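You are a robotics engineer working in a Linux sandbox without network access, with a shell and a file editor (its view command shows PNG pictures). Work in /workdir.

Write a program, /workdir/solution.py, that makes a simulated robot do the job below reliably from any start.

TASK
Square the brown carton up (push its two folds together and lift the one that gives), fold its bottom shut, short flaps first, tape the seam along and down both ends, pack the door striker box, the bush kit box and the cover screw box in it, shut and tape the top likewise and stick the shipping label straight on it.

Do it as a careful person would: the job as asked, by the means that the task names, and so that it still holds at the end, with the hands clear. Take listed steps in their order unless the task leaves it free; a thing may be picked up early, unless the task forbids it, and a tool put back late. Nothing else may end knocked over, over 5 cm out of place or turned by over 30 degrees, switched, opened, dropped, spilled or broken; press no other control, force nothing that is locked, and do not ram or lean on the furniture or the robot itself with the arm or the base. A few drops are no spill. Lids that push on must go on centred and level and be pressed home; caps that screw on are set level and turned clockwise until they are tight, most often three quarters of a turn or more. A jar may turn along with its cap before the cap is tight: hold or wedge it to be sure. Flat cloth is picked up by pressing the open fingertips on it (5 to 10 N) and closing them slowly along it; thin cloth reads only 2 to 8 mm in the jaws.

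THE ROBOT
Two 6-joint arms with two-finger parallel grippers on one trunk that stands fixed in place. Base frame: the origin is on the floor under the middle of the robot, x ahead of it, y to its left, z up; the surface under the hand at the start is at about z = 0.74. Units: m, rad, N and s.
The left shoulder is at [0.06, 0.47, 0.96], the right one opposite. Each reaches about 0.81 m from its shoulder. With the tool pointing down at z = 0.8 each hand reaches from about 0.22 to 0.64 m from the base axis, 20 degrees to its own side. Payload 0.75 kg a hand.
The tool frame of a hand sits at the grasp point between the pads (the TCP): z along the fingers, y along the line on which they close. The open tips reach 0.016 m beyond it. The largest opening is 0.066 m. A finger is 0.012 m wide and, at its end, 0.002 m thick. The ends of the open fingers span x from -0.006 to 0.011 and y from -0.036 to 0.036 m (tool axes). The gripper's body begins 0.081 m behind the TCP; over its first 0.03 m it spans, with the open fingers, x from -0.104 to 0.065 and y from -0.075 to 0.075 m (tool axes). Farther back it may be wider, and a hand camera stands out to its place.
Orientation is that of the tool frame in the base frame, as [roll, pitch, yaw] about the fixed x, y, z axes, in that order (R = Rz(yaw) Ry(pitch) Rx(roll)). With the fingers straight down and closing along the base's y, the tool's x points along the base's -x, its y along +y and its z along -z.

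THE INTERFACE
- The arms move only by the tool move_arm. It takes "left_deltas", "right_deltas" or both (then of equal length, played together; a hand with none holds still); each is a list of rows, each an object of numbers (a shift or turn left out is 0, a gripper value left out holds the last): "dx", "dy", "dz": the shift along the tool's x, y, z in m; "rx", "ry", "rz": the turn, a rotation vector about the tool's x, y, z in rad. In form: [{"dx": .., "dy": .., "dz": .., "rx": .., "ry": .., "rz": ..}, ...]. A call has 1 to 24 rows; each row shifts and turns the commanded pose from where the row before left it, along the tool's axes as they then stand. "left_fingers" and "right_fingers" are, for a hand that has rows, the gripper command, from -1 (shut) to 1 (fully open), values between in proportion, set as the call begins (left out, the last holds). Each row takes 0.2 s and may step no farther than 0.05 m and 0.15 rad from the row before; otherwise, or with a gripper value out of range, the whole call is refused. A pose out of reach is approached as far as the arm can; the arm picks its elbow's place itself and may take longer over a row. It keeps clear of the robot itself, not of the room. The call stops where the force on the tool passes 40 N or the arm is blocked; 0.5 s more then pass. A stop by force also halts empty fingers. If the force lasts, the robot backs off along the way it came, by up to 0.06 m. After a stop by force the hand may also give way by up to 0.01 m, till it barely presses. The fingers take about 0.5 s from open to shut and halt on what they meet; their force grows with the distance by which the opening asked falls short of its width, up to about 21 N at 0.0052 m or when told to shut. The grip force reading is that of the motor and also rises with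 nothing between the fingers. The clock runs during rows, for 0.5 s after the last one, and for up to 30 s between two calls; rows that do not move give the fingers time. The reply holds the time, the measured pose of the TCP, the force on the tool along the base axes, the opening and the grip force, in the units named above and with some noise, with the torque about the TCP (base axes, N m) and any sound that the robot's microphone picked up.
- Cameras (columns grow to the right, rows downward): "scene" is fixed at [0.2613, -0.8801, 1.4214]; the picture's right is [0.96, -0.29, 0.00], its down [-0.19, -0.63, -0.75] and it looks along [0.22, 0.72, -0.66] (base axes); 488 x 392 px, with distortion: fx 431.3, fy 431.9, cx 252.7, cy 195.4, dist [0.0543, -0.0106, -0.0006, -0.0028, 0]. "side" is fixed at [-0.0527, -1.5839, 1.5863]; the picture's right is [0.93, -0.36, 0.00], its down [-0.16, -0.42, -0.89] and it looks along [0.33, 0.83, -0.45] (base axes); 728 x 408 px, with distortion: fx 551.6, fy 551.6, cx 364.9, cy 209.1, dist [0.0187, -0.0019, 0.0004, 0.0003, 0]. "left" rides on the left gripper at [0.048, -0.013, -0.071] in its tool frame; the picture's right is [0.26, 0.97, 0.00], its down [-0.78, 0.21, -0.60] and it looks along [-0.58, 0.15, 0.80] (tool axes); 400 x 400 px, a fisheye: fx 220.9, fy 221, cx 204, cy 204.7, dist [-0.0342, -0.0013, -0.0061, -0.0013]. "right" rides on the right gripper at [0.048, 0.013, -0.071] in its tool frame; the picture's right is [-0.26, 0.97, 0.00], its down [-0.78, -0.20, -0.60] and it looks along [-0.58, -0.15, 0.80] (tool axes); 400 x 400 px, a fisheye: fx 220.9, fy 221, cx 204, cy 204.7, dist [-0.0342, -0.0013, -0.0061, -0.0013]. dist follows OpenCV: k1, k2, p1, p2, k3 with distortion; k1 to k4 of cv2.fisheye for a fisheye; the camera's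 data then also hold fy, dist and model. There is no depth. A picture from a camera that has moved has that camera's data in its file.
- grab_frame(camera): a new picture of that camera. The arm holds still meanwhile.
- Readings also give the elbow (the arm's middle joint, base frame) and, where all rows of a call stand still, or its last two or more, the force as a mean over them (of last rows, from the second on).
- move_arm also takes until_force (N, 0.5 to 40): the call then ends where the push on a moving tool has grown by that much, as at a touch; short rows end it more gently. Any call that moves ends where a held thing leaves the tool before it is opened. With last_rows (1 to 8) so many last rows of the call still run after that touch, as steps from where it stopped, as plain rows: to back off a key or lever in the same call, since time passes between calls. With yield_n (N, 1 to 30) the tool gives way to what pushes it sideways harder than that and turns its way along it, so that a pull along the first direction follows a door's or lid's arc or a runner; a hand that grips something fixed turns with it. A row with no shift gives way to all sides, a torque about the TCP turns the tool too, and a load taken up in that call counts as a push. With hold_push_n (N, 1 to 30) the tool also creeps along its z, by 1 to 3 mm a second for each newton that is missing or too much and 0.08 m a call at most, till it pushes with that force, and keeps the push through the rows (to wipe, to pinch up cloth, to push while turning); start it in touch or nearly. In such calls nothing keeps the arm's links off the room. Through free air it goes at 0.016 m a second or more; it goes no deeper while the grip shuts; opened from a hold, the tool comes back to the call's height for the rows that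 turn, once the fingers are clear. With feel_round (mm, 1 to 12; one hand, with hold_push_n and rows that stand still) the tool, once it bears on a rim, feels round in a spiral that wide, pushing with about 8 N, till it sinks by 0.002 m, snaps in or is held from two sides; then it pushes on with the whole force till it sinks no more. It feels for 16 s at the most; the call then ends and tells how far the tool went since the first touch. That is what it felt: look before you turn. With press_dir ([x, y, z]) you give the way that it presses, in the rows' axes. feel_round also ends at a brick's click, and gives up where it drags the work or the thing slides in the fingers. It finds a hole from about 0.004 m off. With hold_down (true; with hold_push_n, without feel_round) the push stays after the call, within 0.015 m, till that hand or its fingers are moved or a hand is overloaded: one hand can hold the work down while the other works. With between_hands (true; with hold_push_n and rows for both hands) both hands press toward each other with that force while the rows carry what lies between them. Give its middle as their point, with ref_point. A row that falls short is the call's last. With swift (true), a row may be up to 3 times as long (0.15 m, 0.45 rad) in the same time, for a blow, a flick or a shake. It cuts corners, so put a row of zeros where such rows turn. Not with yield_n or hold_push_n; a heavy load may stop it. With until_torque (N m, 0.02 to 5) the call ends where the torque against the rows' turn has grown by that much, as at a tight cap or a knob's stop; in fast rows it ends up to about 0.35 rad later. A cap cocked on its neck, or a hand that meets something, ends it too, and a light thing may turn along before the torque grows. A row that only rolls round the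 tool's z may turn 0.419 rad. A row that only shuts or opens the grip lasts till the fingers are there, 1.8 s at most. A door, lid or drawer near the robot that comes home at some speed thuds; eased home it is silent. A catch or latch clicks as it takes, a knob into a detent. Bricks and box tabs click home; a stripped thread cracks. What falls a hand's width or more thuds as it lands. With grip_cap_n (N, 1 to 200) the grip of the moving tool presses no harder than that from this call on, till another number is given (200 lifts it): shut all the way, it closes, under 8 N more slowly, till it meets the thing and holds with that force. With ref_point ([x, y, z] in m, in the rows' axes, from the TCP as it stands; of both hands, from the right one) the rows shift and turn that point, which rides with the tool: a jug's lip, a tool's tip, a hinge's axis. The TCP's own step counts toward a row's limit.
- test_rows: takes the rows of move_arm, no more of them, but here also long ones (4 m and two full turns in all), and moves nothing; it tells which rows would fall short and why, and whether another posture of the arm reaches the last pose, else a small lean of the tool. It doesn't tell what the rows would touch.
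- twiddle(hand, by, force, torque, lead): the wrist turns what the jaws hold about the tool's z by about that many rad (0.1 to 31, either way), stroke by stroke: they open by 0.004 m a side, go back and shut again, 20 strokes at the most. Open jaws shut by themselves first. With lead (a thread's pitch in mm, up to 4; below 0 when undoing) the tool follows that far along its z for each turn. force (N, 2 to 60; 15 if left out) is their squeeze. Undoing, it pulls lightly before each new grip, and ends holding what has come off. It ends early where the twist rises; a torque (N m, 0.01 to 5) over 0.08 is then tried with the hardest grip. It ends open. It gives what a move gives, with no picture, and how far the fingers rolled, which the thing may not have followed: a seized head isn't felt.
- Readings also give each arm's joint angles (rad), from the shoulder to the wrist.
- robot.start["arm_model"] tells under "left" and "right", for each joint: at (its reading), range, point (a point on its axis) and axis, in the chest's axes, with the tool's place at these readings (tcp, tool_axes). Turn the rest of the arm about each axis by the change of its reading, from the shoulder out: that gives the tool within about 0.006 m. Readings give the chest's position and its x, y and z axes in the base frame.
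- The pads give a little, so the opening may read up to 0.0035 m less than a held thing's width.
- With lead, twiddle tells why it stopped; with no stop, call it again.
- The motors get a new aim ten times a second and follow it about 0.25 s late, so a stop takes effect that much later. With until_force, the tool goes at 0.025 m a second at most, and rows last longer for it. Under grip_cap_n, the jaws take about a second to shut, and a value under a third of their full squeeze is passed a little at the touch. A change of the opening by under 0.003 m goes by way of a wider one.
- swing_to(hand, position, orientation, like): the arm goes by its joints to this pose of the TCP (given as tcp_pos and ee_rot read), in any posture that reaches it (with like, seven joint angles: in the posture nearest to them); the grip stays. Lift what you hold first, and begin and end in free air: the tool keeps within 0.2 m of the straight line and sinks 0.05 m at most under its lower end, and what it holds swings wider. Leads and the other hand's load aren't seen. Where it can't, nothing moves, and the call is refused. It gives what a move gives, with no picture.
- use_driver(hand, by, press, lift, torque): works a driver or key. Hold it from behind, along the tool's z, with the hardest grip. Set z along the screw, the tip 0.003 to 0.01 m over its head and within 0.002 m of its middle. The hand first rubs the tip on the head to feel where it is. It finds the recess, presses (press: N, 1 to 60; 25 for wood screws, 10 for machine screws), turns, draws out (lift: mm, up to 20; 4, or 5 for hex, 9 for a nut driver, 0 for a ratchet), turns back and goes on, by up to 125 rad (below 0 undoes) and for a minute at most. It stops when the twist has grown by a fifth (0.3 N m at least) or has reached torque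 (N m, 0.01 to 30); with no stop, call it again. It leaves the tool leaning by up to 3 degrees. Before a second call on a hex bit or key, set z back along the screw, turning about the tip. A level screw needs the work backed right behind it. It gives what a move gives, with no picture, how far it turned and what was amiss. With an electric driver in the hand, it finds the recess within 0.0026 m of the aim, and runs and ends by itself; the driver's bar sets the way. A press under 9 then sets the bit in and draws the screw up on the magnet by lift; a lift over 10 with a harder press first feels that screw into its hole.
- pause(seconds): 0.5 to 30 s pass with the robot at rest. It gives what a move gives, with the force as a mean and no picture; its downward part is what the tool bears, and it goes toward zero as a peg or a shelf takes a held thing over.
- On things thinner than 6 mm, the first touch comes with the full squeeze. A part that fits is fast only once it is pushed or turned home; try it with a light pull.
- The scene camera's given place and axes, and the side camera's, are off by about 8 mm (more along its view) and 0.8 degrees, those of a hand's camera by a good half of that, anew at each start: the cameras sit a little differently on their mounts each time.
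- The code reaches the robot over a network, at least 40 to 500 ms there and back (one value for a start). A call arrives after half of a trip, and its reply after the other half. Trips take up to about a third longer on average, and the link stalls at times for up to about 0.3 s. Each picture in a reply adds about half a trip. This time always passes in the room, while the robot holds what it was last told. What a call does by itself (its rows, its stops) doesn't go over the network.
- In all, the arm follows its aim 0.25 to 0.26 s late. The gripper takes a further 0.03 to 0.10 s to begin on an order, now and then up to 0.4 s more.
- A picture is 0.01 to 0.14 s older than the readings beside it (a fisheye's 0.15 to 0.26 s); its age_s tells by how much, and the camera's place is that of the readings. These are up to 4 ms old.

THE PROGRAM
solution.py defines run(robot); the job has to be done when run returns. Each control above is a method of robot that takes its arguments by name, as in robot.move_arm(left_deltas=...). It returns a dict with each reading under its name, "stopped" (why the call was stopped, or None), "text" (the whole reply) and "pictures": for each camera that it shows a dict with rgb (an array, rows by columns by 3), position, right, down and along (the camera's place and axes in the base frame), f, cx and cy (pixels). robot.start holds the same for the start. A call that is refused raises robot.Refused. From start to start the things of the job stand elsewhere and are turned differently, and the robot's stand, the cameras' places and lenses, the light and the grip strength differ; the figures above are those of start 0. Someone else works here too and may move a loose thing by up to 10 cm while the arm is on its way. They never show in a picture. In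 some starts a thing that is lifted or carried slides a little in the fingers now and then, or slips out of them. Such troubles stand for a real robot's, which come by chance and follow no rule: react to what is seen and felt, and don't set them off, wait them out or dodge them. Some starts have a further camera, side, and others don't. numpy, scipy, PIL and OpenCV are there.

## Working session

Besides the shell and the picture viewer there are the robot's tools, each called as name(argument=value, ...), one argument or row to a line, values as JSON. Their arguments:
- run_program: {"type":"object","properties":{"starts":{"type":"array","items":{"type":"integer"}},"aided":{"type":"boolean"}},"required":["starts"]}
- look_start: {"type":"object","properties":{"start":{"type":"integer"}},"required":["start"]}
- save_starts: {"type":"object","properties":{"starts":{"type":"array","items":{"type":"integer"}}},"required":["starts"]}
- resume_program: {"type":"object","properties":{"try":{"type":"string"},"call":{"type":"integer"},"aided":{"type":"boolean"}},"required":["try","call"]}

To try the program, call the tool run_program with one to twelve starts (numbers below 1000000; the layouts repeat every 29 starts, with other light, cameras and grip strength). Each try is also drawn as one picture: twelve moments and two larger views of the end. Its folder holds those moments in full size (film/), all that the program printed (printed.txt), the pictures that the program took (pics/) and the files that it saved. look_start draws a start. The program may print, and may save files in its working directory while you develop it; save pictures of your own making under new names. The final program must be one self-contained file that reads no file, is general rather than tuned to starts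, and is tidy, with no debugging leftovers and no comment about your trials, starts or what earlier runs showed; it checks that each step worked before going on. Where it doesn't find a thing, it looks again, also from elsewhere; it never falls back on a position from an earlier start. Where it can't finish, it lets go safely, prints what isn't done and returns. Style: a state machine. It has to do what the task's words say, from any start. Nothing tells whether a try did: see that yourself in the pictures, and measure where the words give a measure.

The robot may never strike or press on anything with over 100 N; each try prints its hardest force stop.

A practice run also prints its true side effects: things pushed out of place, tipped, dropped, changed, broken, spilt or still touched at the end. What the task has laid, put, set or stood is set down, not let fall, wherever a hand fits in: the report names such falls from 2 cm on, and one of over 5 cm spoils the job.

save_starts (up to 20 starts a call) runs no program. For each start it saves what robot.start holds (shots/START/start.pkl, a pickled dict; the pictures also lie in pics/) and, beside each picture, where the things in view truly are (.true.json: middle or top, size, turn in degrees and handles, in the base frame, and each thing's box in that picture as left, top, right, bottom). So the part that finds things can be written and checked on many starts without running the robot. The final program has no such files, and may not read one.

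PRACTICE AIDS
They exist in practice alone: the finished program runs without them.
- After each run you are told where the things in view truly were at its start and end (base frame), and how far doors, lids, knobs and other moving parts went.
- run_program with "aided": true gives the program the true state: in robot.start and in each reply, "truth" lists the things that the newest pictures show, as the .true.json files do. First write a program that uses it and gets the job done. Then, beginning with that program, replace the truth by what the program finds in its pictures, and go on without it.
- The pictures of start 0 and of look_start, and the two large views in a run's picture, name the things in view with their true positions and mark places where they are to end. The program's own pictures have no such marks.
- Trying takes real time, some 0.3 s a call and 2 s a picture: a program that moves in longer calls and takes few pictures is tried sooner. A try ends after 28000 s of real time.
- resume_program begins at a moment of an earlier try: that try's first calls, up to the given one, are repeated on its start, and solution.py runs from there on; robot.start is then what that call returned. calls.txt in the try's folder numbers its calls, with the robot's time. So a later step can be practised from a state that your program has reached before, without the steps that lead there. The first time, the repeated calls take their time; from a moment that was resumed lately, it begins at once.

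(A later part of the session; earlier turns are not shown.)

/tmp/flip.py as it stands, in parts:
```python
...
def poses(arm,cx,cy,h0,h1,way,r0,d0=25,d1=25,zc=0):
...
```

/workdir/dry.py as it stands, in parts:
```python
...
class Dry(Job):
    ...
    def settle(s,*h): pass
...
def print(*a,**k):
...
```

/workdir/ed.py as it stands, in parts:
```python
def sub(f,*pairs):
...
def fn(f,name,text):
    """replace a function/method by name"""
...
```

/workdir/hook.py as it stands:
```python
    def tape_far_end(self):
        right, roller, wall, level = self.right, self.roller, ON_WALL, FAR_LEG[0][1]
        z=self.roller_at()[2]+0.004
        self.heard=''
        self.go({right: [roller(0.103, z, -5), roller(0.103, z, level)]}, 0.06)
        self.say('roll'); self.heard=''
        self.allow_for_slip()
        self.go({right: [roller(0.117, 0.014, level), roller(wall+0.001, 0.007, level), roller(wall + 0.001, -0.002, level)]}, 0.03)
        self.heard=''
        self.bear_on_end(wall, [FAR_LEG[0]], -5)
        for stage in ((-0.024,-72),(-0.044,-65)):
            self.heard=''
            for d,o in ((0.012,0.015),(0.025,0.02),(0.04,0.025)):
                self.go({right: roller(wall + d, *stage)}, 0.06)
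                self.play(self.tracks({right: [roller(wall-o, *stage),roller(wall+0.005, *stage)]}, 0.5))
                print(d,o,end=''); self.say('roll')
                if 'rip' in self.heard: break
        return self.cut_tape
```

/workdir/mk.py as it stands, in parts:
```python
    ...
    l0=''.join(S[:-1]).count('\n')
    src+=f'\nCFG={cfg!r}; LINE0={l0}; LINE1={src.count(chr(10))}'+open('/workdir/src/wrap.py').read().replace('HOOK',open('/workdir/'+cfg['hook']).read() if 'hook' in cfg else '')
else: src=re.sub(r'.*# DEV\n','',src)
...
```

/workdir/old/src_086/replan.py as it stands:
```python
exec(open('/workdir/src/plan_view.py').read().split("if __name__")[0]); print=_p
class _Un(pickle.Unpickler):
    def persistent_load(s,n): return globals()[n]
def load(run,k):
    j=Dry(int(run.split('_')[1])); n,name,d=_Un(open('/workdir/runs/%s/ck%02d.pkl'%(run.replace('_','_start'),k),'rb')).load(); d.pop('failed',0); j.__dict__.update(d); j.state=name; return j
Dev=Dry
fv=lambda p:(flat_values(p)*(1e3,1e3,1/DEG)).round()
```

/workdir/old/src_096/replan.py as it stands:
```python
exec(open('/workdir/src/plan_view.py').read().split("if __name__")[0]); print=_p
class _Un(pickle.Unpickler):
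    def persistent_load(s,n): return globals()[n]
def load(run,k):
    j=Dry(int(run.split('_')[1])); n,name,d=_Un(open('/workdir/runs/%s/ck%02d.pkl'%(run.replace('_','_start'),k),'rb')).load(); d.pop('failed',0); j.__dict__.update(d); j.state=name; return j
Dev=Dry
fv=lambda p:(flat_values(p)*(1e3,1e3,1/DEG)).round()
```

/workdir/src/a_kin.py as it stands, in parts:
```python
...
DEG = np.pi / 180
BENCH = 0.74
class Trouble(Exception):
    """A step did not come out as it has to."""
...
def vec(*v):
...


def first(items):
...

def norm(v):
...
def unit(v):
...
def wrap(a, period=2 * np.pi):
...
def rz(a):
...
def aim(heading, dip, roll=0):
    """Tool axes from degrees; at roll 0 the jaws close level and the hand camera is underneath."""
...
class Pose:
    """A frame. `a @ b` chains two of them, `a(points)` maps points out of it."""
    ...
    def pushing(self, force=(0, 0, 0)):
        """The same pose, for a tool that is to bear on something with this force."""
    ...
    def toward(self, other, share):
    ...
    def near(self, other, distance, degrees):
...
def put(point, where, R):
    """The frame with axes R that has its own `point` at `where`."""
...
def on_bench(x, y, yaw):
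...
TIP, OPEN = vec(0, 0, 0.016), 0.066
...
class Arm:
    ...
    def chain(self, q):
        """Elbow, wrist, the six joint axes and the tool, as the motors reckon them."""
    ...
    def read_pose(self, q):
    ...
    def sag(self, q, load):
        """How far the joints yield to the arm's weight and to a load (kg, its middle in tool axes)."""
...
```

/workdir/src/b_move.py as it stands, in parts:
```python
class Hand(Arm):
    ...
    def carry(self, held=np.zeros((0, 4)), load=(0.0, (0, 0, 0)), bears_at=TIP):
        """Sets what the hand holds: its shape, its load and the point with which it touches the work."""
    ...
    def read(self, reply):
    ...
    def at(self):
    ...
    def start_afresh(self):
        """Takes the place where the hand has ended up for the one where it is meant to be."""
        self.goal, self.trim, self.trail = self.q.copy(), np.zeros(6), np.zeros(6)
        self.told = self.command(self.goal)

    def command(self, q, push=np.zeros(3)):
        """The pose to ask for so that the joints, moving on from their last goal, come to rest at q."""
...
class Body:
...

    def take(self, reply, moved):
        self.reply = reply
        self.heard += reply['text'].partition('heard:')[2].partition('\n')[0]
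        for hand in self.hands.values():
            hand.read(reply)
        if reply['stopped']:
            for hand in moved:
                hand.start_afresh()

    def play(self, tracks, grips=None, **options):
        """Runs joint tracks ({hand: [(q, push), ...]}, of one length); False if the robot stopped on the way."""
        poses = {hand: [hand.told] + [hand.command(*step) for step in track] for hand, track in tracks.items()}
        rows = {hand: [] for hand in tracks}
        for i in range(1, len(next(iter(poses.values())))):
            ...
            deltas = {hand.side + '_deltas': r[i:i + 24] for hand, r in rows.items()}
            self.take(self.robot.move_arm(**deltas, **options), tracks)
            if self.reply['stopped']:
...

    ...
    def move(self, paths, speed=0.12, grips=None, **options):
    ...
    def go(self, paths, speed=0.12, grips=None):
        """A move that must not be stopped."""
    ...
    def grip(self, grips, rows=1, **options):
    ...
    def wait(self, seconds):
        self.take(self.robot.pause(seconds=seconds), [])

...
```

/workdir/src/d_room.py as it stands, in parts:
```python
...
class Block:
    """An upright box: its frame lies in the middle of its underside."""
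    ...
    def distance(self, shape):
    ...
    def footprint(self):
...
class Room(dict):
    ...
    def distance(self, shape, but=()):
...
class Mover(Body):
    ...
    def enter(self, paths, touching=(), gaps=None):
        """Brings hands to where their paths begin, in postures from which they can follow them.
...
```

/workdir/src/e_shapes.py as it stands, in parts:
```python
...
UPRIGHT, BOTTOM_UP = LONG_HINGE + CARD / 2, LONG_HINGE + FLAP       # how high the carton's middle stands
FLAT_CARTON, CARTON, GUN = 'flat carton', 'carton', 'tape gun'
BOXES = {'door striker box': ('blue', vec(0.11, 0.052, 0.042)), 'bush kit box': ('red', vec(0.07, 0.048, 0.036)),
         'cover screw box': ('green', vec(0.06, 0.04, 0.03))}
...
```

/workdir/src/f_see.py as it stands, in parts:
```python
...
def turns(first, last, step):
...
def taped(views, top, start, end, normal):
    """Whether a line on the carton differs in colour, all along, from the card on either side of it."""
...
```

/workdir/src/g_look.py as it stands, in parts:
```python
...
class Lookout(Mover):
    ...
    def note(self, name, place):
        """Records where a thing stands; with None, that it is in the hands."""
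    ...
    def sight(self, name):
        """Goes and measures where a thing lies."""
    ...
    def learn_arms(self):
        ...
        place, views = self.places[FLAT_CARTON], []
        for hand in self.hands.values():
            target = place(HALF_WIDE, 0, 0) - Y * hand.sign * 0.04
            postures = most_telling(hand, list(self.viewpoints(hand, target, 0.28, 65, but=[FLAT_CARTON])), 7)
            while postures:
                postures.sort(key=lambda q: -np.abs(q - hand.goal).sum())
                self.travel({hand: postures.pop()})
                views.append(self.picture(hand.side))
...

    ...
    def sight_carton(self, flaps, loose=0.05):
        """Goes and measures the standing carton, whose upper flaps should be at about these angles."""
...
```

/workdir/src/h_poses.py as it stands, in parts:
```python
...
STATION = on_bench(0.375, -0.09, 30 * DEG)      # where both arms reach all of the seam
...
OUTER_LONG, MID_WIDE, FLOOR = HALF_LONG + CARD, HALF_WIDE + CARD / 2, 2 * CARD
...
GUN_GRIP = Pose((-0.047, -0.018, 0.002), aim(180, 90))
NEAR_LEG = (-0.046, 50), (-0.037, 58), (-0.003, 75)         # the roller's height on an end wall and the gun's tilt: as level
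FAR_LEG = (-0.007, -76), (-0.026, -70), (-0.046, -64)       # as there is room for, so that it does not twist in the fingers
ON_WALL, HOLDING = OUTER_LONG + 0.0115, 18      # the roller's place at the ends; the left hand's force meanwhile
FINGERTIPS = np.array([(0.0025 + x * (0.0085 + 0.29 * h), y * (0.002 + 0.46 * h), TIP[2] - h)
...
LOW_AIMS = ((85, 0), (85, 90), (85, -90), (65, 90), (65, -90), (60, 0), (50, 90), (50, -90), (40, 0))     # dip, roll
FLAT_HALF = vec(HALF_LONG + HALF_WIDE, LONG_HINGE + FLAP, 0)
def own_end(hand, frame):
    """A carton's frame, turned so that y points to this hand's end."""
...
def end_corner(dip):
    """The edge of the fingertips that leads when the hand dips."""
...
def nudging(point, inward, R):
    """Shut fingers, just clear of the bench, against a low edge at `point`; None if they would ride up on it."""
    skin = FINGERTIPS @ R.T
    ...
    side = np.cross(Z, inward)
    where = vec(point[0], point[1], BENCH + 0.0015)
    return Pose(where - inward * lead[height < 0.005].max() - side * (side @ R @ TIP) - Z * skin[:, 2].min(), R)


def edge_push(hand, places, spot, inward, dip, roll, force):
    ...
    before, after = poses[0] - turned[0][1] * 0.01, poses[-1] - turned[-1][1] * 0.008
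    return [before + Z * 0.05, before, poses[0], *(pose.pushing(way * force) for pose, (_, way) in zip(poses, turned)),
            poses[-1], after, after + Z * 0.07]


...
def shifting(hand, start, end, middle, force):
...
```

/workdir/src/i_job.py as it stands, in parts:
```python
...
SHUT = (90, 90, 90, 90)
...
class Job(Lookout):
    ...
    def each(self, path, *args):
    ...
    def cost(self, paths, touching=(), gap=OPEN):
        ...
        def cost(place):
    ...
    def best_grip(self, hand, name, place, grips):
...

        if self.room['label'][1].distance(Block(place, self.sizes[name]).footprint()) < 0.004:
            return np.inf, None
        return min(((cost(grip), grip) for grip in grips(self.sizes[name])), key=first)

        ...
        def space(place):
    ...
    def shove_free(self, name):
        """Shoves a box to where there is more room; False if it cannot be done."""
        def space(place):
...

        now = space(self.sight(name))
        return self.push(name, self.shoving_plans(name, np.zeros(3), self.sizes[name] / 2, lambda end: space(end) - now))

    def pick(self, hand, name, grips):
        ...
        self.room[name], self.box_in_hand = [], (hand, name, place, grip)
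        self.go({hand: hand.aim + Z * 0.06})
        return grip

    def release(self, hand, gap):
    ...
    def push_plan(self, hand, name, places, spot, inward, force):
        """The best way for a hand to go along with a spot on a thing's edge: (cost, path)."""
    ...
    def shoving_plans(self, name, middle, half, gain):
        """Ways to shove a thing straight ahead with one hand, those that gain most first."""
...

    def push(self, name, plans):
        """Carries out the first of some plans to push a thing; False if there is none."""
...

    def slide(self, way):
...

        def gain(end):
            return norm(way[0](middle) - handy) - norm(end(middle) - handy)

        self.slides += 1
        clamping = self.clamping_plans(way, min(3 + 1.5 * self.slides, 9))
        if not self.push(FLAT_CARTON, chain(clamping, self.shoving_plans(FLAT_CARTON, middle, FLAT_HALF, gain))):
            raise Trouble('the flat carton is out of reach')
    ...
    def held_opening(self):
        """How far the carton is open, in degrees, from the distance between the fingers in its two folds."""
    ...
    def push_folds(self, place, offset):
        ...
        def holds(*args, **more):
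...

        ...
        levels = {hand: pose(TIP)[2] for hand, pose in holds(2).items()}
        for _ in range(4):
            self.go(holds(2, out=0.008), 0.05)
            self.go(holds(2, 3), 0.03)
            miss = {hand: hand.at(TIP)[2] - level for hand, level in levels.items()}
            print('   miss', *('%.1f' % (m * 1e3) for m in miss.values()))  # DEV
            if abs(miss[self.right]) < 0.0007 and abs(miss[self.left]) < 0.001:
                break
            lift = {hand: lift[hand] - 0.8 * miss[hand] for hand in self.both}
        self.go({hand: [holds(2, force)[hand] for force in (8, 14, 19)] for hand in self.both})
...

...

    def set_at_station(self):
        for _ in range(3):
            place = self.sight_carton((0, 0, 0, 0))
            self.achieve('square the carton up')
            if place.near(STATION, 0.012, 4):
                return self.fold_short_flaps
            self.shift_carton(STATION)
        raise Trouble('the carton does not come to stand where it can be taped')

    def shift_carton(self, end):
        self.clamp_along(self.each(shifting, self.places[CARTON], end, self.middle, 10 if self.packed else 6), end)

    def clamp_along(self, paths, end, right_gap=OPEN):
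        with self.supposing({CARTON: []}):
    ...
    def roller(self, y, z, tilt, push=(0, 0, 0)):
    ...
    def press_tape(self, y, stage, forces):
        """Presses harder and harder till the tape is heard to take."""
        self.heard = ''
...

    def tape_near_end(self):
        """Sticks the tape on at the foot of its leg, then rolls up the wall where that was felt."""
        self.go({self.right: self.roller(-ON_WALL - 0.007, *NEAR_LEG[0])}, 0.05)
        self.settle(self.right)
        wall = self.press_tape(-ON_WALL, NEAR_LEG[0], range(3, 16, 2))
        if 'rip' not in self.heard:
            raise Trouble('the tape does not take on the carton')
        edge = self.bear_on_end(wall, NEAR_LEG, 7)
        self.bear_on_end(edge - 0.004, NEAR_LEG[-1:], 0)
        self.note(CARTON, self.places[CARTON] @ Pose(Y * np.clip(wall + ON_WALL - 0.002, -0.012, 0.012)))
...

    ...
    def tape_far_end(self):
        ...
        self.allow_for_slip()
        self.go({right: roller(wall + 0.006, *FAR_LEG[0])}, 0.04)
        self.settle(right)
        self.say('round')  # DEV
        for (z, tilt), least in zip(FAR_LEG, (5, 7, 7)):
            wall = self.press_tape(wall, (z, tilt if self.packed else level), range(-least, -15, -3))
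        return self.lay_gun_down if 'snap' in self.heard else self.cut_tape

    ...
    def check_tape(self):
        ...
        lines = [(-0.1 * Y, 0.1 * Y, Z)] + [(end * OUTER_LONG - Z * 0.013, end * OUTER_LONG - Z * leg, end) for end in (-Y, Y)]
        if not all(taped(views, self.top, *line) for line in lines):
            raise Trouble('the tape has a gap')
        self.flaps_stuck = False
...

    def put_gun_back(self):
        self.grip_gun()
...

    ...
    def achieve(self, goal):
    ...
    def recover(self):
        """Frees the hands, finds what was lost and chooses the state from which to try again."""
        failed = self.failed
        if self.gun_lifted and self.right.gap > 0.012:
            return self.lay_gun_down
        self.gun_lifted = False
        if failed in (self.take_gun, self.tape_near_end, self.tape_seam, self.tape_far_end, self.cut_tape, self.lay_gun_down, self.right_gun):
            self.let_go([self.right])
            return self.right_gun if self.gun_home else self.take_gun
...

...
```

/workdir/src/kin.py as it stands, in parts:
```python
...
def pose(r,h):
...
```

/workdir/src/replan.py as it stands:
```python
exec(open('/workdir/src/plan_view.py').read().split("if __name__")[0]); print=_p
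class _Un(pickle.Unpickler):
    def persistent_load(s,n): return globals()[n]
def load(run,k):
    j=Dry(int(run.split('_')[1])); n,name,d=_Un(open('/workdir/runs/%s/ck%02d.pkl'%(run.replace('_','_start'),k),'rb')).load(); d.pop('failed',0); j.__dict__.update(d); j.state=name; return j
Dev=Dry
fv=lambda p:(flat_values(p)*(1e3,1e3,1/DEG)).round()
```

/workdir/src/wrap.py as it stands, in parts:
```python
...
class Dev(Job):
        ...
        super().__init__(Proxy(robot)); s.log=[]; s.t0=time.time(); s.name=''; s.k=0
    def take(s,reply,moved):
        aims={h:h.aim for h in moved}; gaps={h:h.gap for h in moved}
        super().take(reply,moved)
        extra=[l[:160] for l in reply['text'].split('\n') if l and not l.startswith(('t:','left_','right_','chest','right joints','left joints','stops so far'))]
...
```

```bash
cd /workdir && export OMP_NUM_THREADS=1 OPENBLAS_NUM_THREADS=1 && sed -n 735,852p src/i_job.py; cat > /tmp/a.py <<'E'
import sys; sys.argv=['x']
exec(open('/workdir/src/replan.py').read())
j=load('097_68',20); L,R=j.both; R.carry()
for n in (CARTON,*BOXES): j.room[n]=[]
j.note('label',on_bench(0.59,0.011,0))
for c in ((0.375,-0.09),(0.34,-0.05),(0.33,-0.02)):
  for inset in (0,0.035):
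    o=[]
    for h in (-55,-45,-35,35,45,55):
        f=on_bench(*c,h*DEG)
        o.append([round(float(j.cost({hd:shifting(hd,f@Pose(Y*hd.sign*inset),f@Pose(Y*hd.sign*inset),UPRIGHT,10)})),1) for hd in j.both])
    print(c,inset,o)
E
python3 /tmp/a.py
```

```text
        return False

    def pack(self):
        left, carton = self.left, self.sight_carton((0, 0, 0, 0))
        if not carton.near(self.packing_place, 0.035, 15):
            self.shift_carton(self.packing_place)
            return self.pack
        self.travel({self.right: self.rest[self.right]})
        waiting = [name for name in BOXES if name not in self.packed]
        cost, name = min(((max(self.best_grip(left, name, self.places[name], packing_grips)[0], 2.5), name) for name in waiting), key=first)
        if cost > 6:
            if not self.park(waiting, Block(carton, (0.2, 0.29, 0.1)).footprint()):
                raise Trouble(f'the {name} cannot be taken from where it is')
            return self.pack
        grip = self.pick(left, name, packing_grips)
        down = slot(carton, self.sizes[name], grip, SLOTS[name])
        with self.supposing({CARTON: []}):
            goals = self.entries({left: [down + Z * 0.2, down]}, ['bench'])
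        self.travel(goals)
        self.settle(left)
        self.go({left: down + Z * 0.04}, 0.08)
        self.move({left: down}, 0.03)
        self.release(left, min(OPEN, self.sizes[name][1] + 0.012))
        self.go({left: [down + Z * 0.03, down + Z * 0.2]}, 0.08)
        if not self.lies_inside(name):
            raise Trouble(f'the {name} is not in the carton')
        self.packed.append(name)
        self.achieve(f'pack the {name}')
        return self.set_at_station if len(self.packed) == len(BOXES) else self.pack

    # ------------------------------------------------------------ labelling

    def label_plan(self, place):
        """The best way to label a carton that stands at a place: (cost, grip, the left hand's way to peel the label)."""
        top, plans = place + Z * 2 * UPRIGHT, []
        with self.supposing({CARTON: bulk(CARTON, place, self.height)}):
            for skew, roll in product((-30, -45, -60, -72), (90, -90)):
                grip = label_grip(skew, roll)
                cost = self.cost({self.left: laying(top, grip)}, [CARTON], 0) + abs(skew + 45) / 30
                for tilt in (20, 30, 40):
                    path = peeling(self.places['label'], grip, tilt)
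                    plans.append((cost + self.cost({self.left: path}, ['label'], 0.03) + tilt / 10 - 2, grip, path))
        return min(plans, key=first)

    def make_room_for_label(self):
        now = self.places[CARTON]
        if self.label_plan(now)[0] > 4:
            others = [STATION + vec(x, y, 0) for x, y in ((-0.03, -0.03), (-0.04, -0.08), (-0.02, -0.13), (0.04, -0.08))]
            place = min([now] + [p for p in others if self.room.space(bulk(CARTON, p)[0], [CARTON]) > 0.04],
                        key=lambda p: self.label_plan(p)[0] + 30 * p.apart(now)[0])
            if place is not now:
                self.shift_carton(place)
                self.sight_carton(SHUT)
        return self.take_label

    def take_label(self):
        left = self.left
        self.sight('label')
        _, self.label_grip, path = self.label_plan(self.places[CARTON])
        self.enter({left: path}, ['label'], {left: 0.03})
        self.go({left: path[1]})
        self.settle(left)
        self.go({left: path[2]}, 0.04)
        self.grip({left: 0})
        self.go({left: path[3:]}, 0.04)
        left.carry(balls(self.label_grip.inv, np.c_[np.vstack(drooping_label_faces(Pose(), 0.02)), np.zeros(16)]))
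        return self.lay_label

    def lay_label(self):
        """Measures how the label hangs in the fingers, lays it on the carton and hands it over to the right hand."""
        left, right, top = self.left, self.right, self.top
        self.enter({left: laying(top, self.label_grip), right: watching(top)}, [CARTON], {right: OPEN})
        view, held = self.picture(RIGHT), left.at @ self.label_grip.inv

        def slip(v):
            return put(LABEL_END, LABEL_END + v[:3], rz(v[3]))

        fit = Fit([view], 'white', lambda v: drooping_label_faces(held @ slip(v) @ Pose(R=rx(v[4])), v[5]),
                  (0, 0, 0, 0, 0, 0.018), (0.008, 0.008, 0.002, 0.15, 0.05, 0.008))
        print('   label', fit.share, fit.counts, fit.values.round(4))  # DEV
        if fit.share < 0.5:
            raise Trouble('the label is not in the fingers')
        path = laying(top, slip(fit.values * (1, 1, 0, 1, 0, 0)).inv @ self.label_grip)
        self.go({left: path[1]}, 0.05)
        self.settle(left)
        self.go({left: path[2]}, 0.03)
        self.go({right: pat(top, 0.04, 0.03)}, grips={right: 0.036})
        self.go({right: [pat(top, 0.04, 0, 5), pat(top, 0.04, 0.012), pat(top, 0.02, 0.012), pat(top, 0.02, 0, 5)]}, 0.05)
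        self.release(left, 0.008)
        self.go({left: path[3]}, 0.03)
        self.go({left: path[4]})
        return self.press_label

    def press_label(self):
        top = self.top
        for x in np.linspace(0.045, -0.045, 10):
            self.go({self.right: [self.right.aim.pushing() + Z * 0.01, pat(top, x, 0.01), pat(top, x, 0, 6), pat(top, x, 0, 6)]}, 0.06)
        self.go({self.right: [pat(top, -0.045, 0.03), watching(top)[0]]}, grips={self.right: OPEN})
        view = self.picture(RIGHT)
        self.sight_carton(SHUT)
        seat = label_seat(self.top) - Z * FEEDER[2]
        fit, place = fit_place([view], 'white', label_faces, seat)
        print('   stuck', fit.share, place.apart(seat), self.robot.T.get('shipping label'))  # DEV
        if fit.share < 0.6 or place.apart(seat)[1] > 6 * DEG:
            raise Trouble('the label does not lie flat and straight')
        self.stand_back()
        self.achieve('stick the label on')
        return None

    # ------------------------------------------------------------ the machine

    def achieve(self, goal):
        if goal in self.goals:
            self.goals.remove(goal)
            self.visits.clear()
            self.setbacks.clear()

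    def let_go(self, hands):
(0.375, -0.09) 0 [[inf, inf], [inf, inf], [2.6, inf], [inf, 0.9], [inf, 1.0], [inf, inf]]
(0.375, -0.09) 0.035 [[inf, inf], [inf, inf], [0.9, 2.1], [0.9, 0.9], [inf, 1.0], [inf, inf]]
(0.34, -0.05) 0 [[inf, inf], [inf, inf], [0.4, inf], [inf, 0.9], [inf, 0.9], [inf, inf]]
(0.34, -0.05) 0.035 [[inf, inf], [0.9, inf], [0.3, inf], [inf, 0.8], [inf, 0.9], [inf, 1.1]]
(0.33, -0.02) 0 [[inf, inf], [0.4, inf], [0.4, inf], [inf, 0.8], [inf, 0.9], [inf, inf]]
(0.33, -0.02) 0.035 [[inf, inf], [0.4, inf], [0.4, inf], [inf, 0.8], [inf, 0.9], [inf, 1.3]]
```

```bash
cd /workdir && export OMP_NUM_THREADS=1 OPENBLAS_NUM_THREADS=1 && cp -r src old/src_097 && cat ed.py && sed -n '/def swing/,/def travel/p' src/d_room.py && sed -n '/def sight(self/,/def sight_fallen_gun/p;/def sight_carton/,$p' src/g_look.py && sed -n 1,60p dry.py | cut -c1-200
```

```text
def sub(f,*pairs):
    import glob
    p=glob.glob('/workdir/src/'+f+'_*.py')[0] if len(f)==1 else '/workdir/'+f; s=open(p).read()
    for a,b in zip(pairs[::2],pairs[1::2]):
        if s.count(a)!=1: raise SystemExit(f'{f}: {s.count(a)} matches for {a[:70]!r}')
        s=s.replace(a,b)
    open(p,'w').write(s)
def fn(f,name,text):
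    """replace a function/method by name"""
    import glob,re
    p=glob.glob('/workdir/src/'+f+'_*.py')[0]; L=open(p).read().split('\n')
    idx=[i for i,l in enumerate(L) if re.match(r'(    )?def '+name+r'\(',l)]
    if len(idx)!=1: raise SystemExit(f'{name}: {len(idx)} defs')
    i=idx[0]; ind=len(L[i])-len(L[i].lstrip()); k=i+1
    while k<len(L) and (not L[k].strip() or len(L[k])-len(L[k].lstrip())>ind): k+=1
    while not L[k-1].strip(): k-=1
    new=text.strip('\n').split('\n') if text.strip() else []
    if not new: k+=1 if ind else 2
    open(p,'w').write('\n'.join(L[:i]+new+L[k:]))
    def swing(self, hand, q, splits=2):
        hand.trim = np.zeros(6)
        before = hand.goal, hand.trail
        pose = hand.command(q)
        try:
            reply = self.robot.swing_to(hand=hand.side, position=pose.p.tolist(), like=np.insert(q, 2, 0).tolist(),
                                        orientation=Rotation.from_matrix(pose.R).as_euler('xyz').tolist())
        except self.robot.Refused:
            hand.goal, hand.trail = before
            if splits:
                return self.swing(hand, (hand.goal + q) / 2, splits - 1) and self.swing(hand, q, splits - 1)
            return self.play({hand: [(step,) for step in self.steps(hand, [hand.goal, q], 0.5)]})
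        hand.told = pose
        self.take(reply, [hand])
        return not reply['stopped']

    def run_way(self, hand, way):
        """Goes by rows; only the stretches on which the wrist is nearly straight are swung by the joints."""
        hand.trim, marked = np.zeros(6), [(None, way[0])]
        for leg, ends in enumerate(zip(way, way[1:])):
            for q in self.steps(hand, ends, 0.6 if len(hand.held) else 1):
                marked.append((leg if min(abs(q[4]), abs(marked[-1][1][4])) < 0.3 else None, q))
        stretches = ((leg, [(q,) for _, q in steps]) for leg, steps in groupby(marked[1:], key=first))
        went = all(self.play({hand: track}) if leg is None else self.swing(hand, *track[-1]) for leg, track in stretches)
        if not went or np.abs(hand.q - way[-1]).max() > 0.25:
            hand.goal = hand.q.copy()
            raise Trouble(f'the {hand.side} arm was stopped on its way')

    def travel(self, goals):
    def sight(self, name):
        """Goes and measures where a thing lies."""
        for _ in range(3):
            if self.places.get(name) is not None:
                flat = name == FLAT_CARTON
                target = self.places[name](HALF_WIDE * flat, 0, FEEDER[2] if name == 'label' else 0.02)
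                hands = self.hands.values() if flat else [self.nearest_hand(target)]
                distance = {FLAT_CARTON: 0.33, GUN: 0.27}.get(name, 0.2)
                if self.measure(name, [self.look(hand, target, distance, 60, but=[name]) for hand in hands]):
                    return self.places[name]
            self.search(name, self.spotter(name))
        raise Trouble(f'the {name} cannot be measured')

    def approaches(self, hand, name):
        """Yields the place of a thing for a hand to go to, till a look from there finds that it has not been moved."""
        confirmed = False
        for _ in range(5):
            place = self.places[name]
            yield place
            if not (self.measure(name, [self.picture(hand.side)]) or confirmed):
                confirmed = self.sight(name).near(place, 0.01, 8)
            elif self.places[name].near(place, 0.01, 8):
                return
        raise Trouble(f'the {name} does not keep its place')

    def sight_fallen_gun(self):
    def sight_carton(self, flaps, loose=0.05):
        """Goes and measures the standing carton, whose upper flaps should be at about these angles."""
        for slope in (45, 60):
            self.flaps = np.array(flaps) * DEG
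            self.note(CARTON, self.places[CARTON])
            target = self.places[CARTON](0, 0, self.height / 2)
            self.views = [self.look(hand, target, 0.33, slope, but=[CARTON]) for hand in self.hands.values() if not hand.busy]
            self.views.append(self.picture('scene'))
            if self.measure_carton(self.views, loose):
                return self.places[CARTON]
        raise Trouble('the carton does not stand as it should')
# kinematic dry run of the whole job on layouts: python3 dry.py 0 1 2 ... (-v)
exec(open('/workdir/src/lab.py').read())
import traceback; V='-v' in sys.argv; sys.argv=[a for a in sys.argv if a!='-v']
class Fake:
    class Refused(Exception): pass
GUNFIX={0:(0.484,-0.57),5:(0.484,-0.55),17:(0.484,-0.42),19:(0.484,-0.46),23:(0.484,-0.5),27:(0.484,-0.616),15:(0.43,-0.555)}
class Dry(Job):
    def __init__(s,n):
        r=Fake(); seed=n; n%=29; r.start=pickle.load(open(f'/workdir/shots/{n}/start.pkl','rb')); super().__init__(r); s.n=n; s.notes=[]; s.rows=0; s.state=''
        T=TR[n]; P=lambda t,o=0: on_bench(*t['centre'][:2],(t['yaw']+o)*DEG); v=shot(n)
        s.true={k:P(T[k]) for k in BOXES}; s.true.update({FLAT_CARTON:P(T['brown carton']),'label':P(T['shipping label'],90),'leaflet':spot_leaflet(v) or on_bench(0.78,-0.2,0)})
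        s.true[GUN]=on_bench(*GUNFIX[n],10*DEG) if n in GUNFIX else spot_gun(v)
        s.seed=seed; s.rng=np.random.default_rng(seed)
        if seed>57:
            R=Room({k:[Block(p,s.sizes[k])] if k in BOXES else bulk(k,p) for k,p in s.true.items()}); k=list(BOXES)[s.rng.integers(3)]
            for _ in range(50):
                p=s.true[k]@Pose(s.rng.uniform(-.06,.06,3)*(1,1,0),rz(s.rng.uniform(-.4,.4)))
                if R.space(Block(p,s.sizes[k]),[k])>.012 and p.p[0]>.28: s.true[k]=p; break
        for h in s.both: h.set_errors(np.random.default_rng(seed+1000*(h is s.left)).normal(size=16)*ARM_SPREAD*0.8)
    def warn(s,t):
        t=s.state[:12]+':'+t
        if t not in s.notes: s.notes.append(t)
    def tracks(s,paths,speed):
        tr=super().tracks(paths,speed)
        for h,p in paths.items():
            p=p[-1] if isinstance(p,list) else p; lean=h.true_pose(tr[h][-1][0]).apart(p)[1]/DEG
            if lean>6: s.warn('%s lean%d'%(h.side[0],lean//3*3))
        return tr
    def play(s,tracks,grips=None,**o):
        s.heard='snap' if s.state=='cut_tape' else 'rip'
        for h,g in (grips or {}).items(): h.gap=g if g>0 else s.expect
        n=len(next(iter(tracks.values()))); s.rows+=n+3
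        for i in range(n):
            for h,t in tracks.items(): h.command(*t[i]); h.q=h.goal.copy()
            if i%2==0:
                for h in tracks:
                    sh=s.shape(h)[PAST_ELBOW]
                    for k in ('stand','walls','label','leaflet',GUN):
                        if not(k==GUN and 'gun' in s.state or k=='label' and 'label' in s.state) and any(b.distance(sh)<-0.002 for b in s.room.get(k,[])): s.warn(h.side[0]+' hits '+k+(str(h.at.p.round
                if between(s.shape(s.left),s.shape(s.right))<-0.005: s.warn('arms'+(str([h.q.round(1) for h in s.both]) if V else ''))
        return True
    def swing(s,h,q,splits=2): h.command(q); h.q=q.copy(); s.rows+=12; return True
    def wait(s,t): s.rows+=t*5
    def settle(s,*h): pass
    def snap(s,*h): pass
    def say(s,*h): pass
    def lies_inside(s,n): return True
    def take_flap(s,h): s.grip({h:.003})
    def clamp_along(s,p,e,*g):
        if 'label' in s.state: s.notes.append('shift'+str(e.p[:2].round(2)))
        super().clamp_along(p,e,*g)
    def picture(s,c): s.rows+=4; s.pics+=1; return types.SimpleNamespace()
    pics=0; expect=0
    def search(s,name,spot,first=()): s.note(name,s.true[name])
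    def measure(s,name,views): s.expect=s.sizes[name][1] if name in BOXES else 0.02 if name==GUN else 0; return True
    def measure_carton(s,v,l): s.expect=0; return True
    def learn_arms(s):
        global calibrate
        calibrate=lambda v,p,r:(types.SimpleNamespace(shares=np.ones(9)),p); super().learn_arms()
    def pick(s,h,name,g):
```

```bash
cd /workdir && export OMP_NUM_THREADS=1 OPENBLAS_NUM_THREADS=1 && python3 - <<'E'
from ed import *
sub('b','''        """Takes the place where the hand has ended up for the one where it is meant to be."""
        self.goal, self.trim, self.trail = self.q.copy(), np.zeros(6), np.zeros(6)
        self.told = self.command(self.goal)
''','''        """After a stop, the hand is meant to be where it has ended up, and bears on nothing till its next move."""
        self.goal, self.trim, self.trail = self.q.copy(), np.zeros(6), np.zeros(6)
        self.told = self.read_pose(self.q - self.sag(self.q, self.load))
''','''        for hand in self.hands.values():
            hand.read(reply)
        if reply['stopped']:
            for hand in moved:
                hand.start_afresh()
''','''        for hand in self.hands.values():
            hand.read(reply)
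            if reply['stopped']:
                hand.start_afresh()
''','def take(self, reply, moved):','def take(self, reply):',
'self.take(self.robot.move_arm(**deltas, **options), tracks)','self.moved = tracks  # DEV\n            self.take(self.robot.move_arm(**deltas, **options))',
'self.take(self.robot.pause(seconds=seconds), [])','self.moved = []  # DEV\n        self.take(self.robot.pause(seconds=seconds))')
sub('d','self.take(reply, [hand])','self.moved = [hand]  # DEV\n        self.take(reply)')
sub('src/wrap.py','''def take(s,reply,moved):
''','''def take(s,reply):
        moved=s.__dict__.pop('moved')
''','super().take(reply,moved)','super().take(reply)')
sub('h','''    """Shut fingers, just clear of the bench, against a low edge at `point`; None if they would ride up on it."""''',
'''    """Shut fingers against a low edge, just above its foot at `point`; None if they would ride up on it."""''',
'''    where = vec(point[0], point[1], BENCH + 0.0015)
    return Pose(where - inward * lead[height < 0.005].max() - side * (side @ R @ TIP) - Z * skin[:, 2].min(), R)''',
'''    return Pose(point - inward * lead[height < 0.005].max() - side * (side @ R @ TIP) + Z * (0.0015 - skin[:, 2].min()), R)''',
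'''    return [before + Z * 0.05, before, poses[0], *(pose.pushing(way * force) for pose, (_, way) in zip(poses, turned)),
            poses[-1], after, after + Z * 0.07]
''','''    pushing = (pose.pushing((way - 0.4 * Z) * force) for pose, (_, way) in zip(poses, turned))
    return [before + Z * 0.05, before, poses[0], *pushing, poses[-1], after, after + Z * 0.07]


def top_drag(hand, start, end, dip, roll):
    """Fingers that press on a point of a thing's top and draw it along."""
    down, drawn = (put(end_corner(dip), point, aim(hand.heading(start), dip, roll)) for point in (start, end))
    return [down + Z * 0.05, down, down.pushing(-8 * Z), drawn.pushing(3 * unit(end - start) - 8 * Z), drawn, drawn + Z * 0.07]
''',
'''NEAR_LEG = (-0.046, 50), (-0.037, 58), (-0.003, 75)         # the roller's height on an end wall and the gun's tilt: as level
FAR_LEG = (-0.007, -76), (-0.026, -70), (-0.046, -64)       # as there is room for, so that it does not twist in the fingers
''','''# The roller's heights on the end walls and the gun's tilts: as level as there is room for, or it twists in the fingers.
NEAR_LEG = {BOTTOM_UP: ((-0.046, 64), (-0.037, 66), (-0.003, 75)), UPRIGHT: ((-0.046, 54), (-0.037, 60), (-0.003, 75))}
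FAR_LEG = {BOTTOM_UP: ((-0.007, -84), (-0.026, -84), (-0.046, -83)), UPRIGHT: ((-0.007, -77), (-0.025, -71), (-0.045, -64))}
''')
sub('i','''        now = space(self.sight(name))
        return self.push(name, self.shoving_plans(name, np.zeros(3), self.sizes[name] / 2, lambda end: space(end) - now))
''','''        def gain(end):
            return space(end) - now

        now = space(self.sight(name))
        return self.push(name, chain(self.shoving_plans(name, np.zeros(3), self.sizes[name] / 2, gain), self.dragging_plans(name, gain)))
''','''        """Shoves a box to where there is more room; False if it cannot be done."""''','''        """Shoves or drags a box to where there is more room; False if it cannot be done."""''',
'''    def push(self, name, plans):''','''    def dragging_plans(self, name, gain):
        """Ways to drag a box by its top, those that gain most first."""
        place, size = self.places[name], self.sizes[name]
        ends = (place + rz(turn) @ X * far for turn in turns(0, 360, 45) for far in (0.04, 0.02))
        ends = [end for end in ends if gain(end) > 0.005 and self.room.space(Block(end, size), [name]) > 0.003]
        for end, hand, (dip, roll) in product(sorted(ends, key=gain)[:-5:-1], self.both, LOW_AIMS):
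            path = top_drag(hand, place(Z * size), end(Z * size), dip, roll)
            if max(map(hand.stretch, path)) < 0.985 and self.cost({hand: path}, ['bench', name], 0) < 4:
                yield {hand: path}, end

    def push(self, name, plans):''',
'''        if self.room['label'][1].distance(Block(place, self.sizes[name]).footprint()) < 0.004:
            return np.inf, None
''','',
'''        self.go({hand: hand.aim + Z * 0.06})
        return grip
''','''        overhang = 0.006 - self.room['label'][1].distance(Block(place, size).footprint())
        clear = hand.aim + Z * 0.004 - self.places['label'].R @ X * 1.5 * max(overhang, 0)
        self.go({hand: [clear, clear + Z * 0.056]})
        return grip
''',
'''        for _ in range(4):
            self.go(holds(2, out=0.008), 0.05)
            self.go(holds(2, 3), 0.03)
''','''        for _ in range(5):
            overlap = 2 * FLAT_HALF[0] - norm(self.left.at(TIP) - self.right.at(TIP))
            if overlap > 0.004:
                self.go({hand: pose + Z * 0.008 for hand, pose in holds(2, out=0.012 + overlap).items()}, 0.05)
            self.go(holds(2, out=0.008 + max(overlap, 0)), 0.05)
            self.go(holds(2, 3), 0.03)
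''',
'''            if abs(miss[self.right]) < 0.0007 and abs(miss[self.left]) < 0.001:
                break
''','''            if self.held_opening() > 25:        # a finger has passed over its fold
                levels = {hand: level - 0.001 for hand, level in levels.items()}
                miss = {hand: max(miss[hand], 0) + 0.001 for hand in self.both}
            elif abs(miss[self.right]) < 0.0007 and abs(miss[self.left]) < 0.001:
                break
''',
'''for m in miss.values()))  # DEV''','''for m in miss.values()), '%.1f' % (2e3 * FLAT_HALF[0] - 1e3 * norm(self.left.at(TIP) - self.right.at(TIP))))  # DEV''',
'''            if 'rip' in self.heard:
                break
        return felt''','''            if 'rip' in self.heard or self.right.gap > 0.025:
                break
        return felt''',
'''        """Presses harder and harder till the tape is heard to take."""''','''        """Presses harder and harder till the tape is heard to take or the gun prises the jaws open."""''',
'''        self.go({self.right: self.roller(-ON_WALL - 0.007, *NEAR_LEG[0])}, 0.05)''','''        leg = NEAR_LEG[self.middle]
        self.go({self.right: self.roller(-ON_WALL - 0.007, *leg[0])}, 0.05)''',
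'NEAR_LEG[0], range','leg[0], range','wall, NEAR_LEG, 7','wall, leg, 7','NEAR_LEG[-1:]','leg[-1:]',
'''        right, roller, wall, level = self.right, self.roller, ON_WALL, FAR_LEG[0][1]
        self.go({right: [roller(0.103, 0.026, -5), roller(0.108, 0.028, level), roller(wall + 0.006, 0.026, level)]}, 0.06)''',
'''        right, roller, wall, leg = self.right, self.roller, ON_WALL, FAR_LEG[self.middle]
        self.go({right: [roller(0.103, 0.026, -5), roller(0.108, 0.028, -76), roller(wall + 0.006, 0.026, -76)]}, 0.06)''',
'*FAR_LEG[0])','*leg[0])',
'''        for (z, tilt), least in zip(FAR_LEG, (5, 7, 7)):
            wall = self.press_tape(wall, (z, tilt if self.packed else level), range(-least, -15, -3))''',
'''        for stage, least in zip(leg, (5, 7, 7)):
            wall = self.press_tape(wall, stage, range(-least, -14, -3))''',
'''        self.sight_carton(SHUT)
        self.enter(self.each(facing_end, self.top))
''','''        self.bring_to_station(SHUT, 0.025, 8)
        self.enter(self.each(facing_end, self.top))
''',
'''        if not all(taped(views, self.top, *line) for line in lines):
            raise''','''        seam, near_end, far_end = (taped(views, self.top, *line) for line in lines)
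        if seam and near_end and not far_end:
            self.turn_round()
        if not (seam and near_end and far_end):
            raise''',
'''    def put_gun_back(self):''','''    def turn_round(self):
        """Turns the shut carton end for end, if there is room, with a fingertip near two opposite corners.
        The tape takes best on the end where the gun begins."""
        start, z = self.places[CARTON], self.height - 0.02
        if self.room.distance(np.array([[*start(0, 0, 0.03), 0.145]]), ['bench', CARTON]) > 0:
            for spot, inward, heading in (((-0.045, OUTER_LONG + 0.004, z), -Y, 70), ((MID_WIDE + 0.006, 0.085, z), -X, 180)):
                places = [self.places[CARTON].toward(start @ Pose(R=rz(heading * DEG)), s) for s in np.linspace(0, 1, 9)]
                paths = {hand: self.push_plan(hand, CARTON, [own_end(hand, p) for p in places], vec(*spot), inward, 2)[1] for hand in self.both}
                if not all(paths.values()):
                    raise Trouble('the carton cannot be turned round')
                self.push_along(CARTON, paths, places[-1])
                self.sight_carton(SHUT)
            self.note(CARTON, self.places[CARTON] @ Pose(R=rz(np.pi)))
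            self.bring_to_station(SHUT, 0.015, 5)

    def put_gun_back(self):''',
'''        failed = self.failed
        if self.gun_lifted''','''        failed = self.failed
        taping = failed in (self.take_gun, self.tape_near_end, self.tape_seam, self.tape_far_end, self.cut_tape, self.lay_gun_down, self.right_gun)
        if taping:
            self.move({self.left: self.left.aim, self.right: self.right.aim.pushing()})
        if self.gun_lifted''',
'''        if failed in (self.take_gun, self.tape_near_end, self.tape_seam, self.tape_far_end, self.cut_tape, self.lay_gun_down, self.right_gun):
            self.let_go''','''        if taping:
            self.let_go''')
fn('i','push','''
    def push_along(self, name, paths, end):
        self.enter(paths, ['bench', name], {hand: 0 for hand in paths})
        self.go({hand: path[1] + Z * 0.006 for hand, path in paths.items()}, 0.08)
        self.settle(*paths)
        self.go({hand: path[1:] for hand, path in paths.items()}, 0.05)
        self.note(name, end)
        self.grip({hand: OPEN for hand in paths})

    def push(self, name, plans):
        """Carries out the first of some plans to push a thing; False if there is none."""
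        plan = next(plans, None)
        if plan:
            self.push_along(name, *plan)
            self.sight(name)
        return bool(plan)
''')
fn('i','set_at_station','''
    def set_at_station(self):
        self.bring_to_station((0, 0, 0, 0), 0.012, 4)
        self.achieve('square the carton up')
        return self.fold_short_flaps

    def bring_to_station(self, flaps, far, turned):
        for _ in range(3):
            if self.sight_carton(flaps).near(STATION, far, turned):
                return
            self.shift_carton(STATION)
        raise Trouble('the carton does not come to stand where it can be taped')
''')
E
sed -n 60,100p dry.py | cut -c1-220; sed -n 16,27p src/g_look.py; grep -n "^UPRIGHT\|BOTTOM_UP =\|BOTTOM_UP," src/e_shapes.py
```

```text
    def pick(s,h,name,g):
        if s.state=='make_room':
            s.notes.append('park-'+h.side[0]+name[0])
            if sum(n[:4]=='park' for n in s.notes)>7: raise Exception('endless parking')
        return super().pick(h,name,g)
    def push(s,name,plans):
        p=next(plans,(None,None)); s.expect=0
        if p[0]: d,a=p[1].apart(s.places[name]); s.notes.append('push-%s-%s(%d,%d)'%(name[0],''.join(h.side[0] for h in p[0]),d*1e3,a/DEG))
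        if len(s.notes)>14: raise Exception('endless')
        if p[0] and s.seed>28: p=p[0],p[1]@Pose(s.rng.normal(size=3)*(.004,.004,0),rz(s.rng.normal()*(.09 if name in BOXES else .03)))
        return super().push(name,iter([p]))
    def step(s,state):
        s.state=state.__name__
        return None if s.state==os.environ.get('STOP') else state()
Fit=lambda v,c,b,g,s:types.SimpleNamespace(share=1,counts=0,values=np.array(g,float)); fit_place=lambda v,c,f,p:(types.SimpleNamespace(share=1),p); Fake.T={}; _p=print
def print(*a,**k):
    if 'flush' in k or __name__!='__main__' or 'dry.py' not in sys.argv[0]: _p(*a,**k)
gun_in_hand=lambda v,g:g.inv; taped=lambda *a:True; mounting=lambda v,p:None; right_way_round=lambda v,p:p
def one(n):
    t=time.time(); j=Dry(n); e='OK'
    try: j.run()
    except Exception as x: e='FAIL %s %r %s'%(j.state,x,[l.line[:70] for l in traceback.extract_tb(x.__traceback__) if 'i_job' in l.filename][-1:])
    return '%d %s %s t%d p%d cpu%d'%(n,e,', '.join(j.notes),j.rows/5,j.pics,time.time()-t)
if __name__=='__main__':
    from multiprocessing import Pool
    for l in Pool(2).imap(one,[int(a) for a in sys.argv[1:]] or range(29)): print(l,flush=True)
    def note(self, name, place):
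        """Records where a thing stands; with None, that it is in the hands."""
        self.places[name] = place
        if place is None:
            self.room[name] = []
        else:
            self.room[name] = [Block(place, self.sizes[name])] if name in BOXES else bulk(name, place, self.height)

    @property
    def height(self):
        return 0 if self.middle is None else self.middle + LONG_HINGE + CARD / 2 + FLAP * max(np.cos(self.flaps).max(), 0)

8:UPRIGHT, BOTTOM_UP = LONG_HINGE + CARD / 2, LONG_HINGE + FLAP       # how high the carton's middle stands
```

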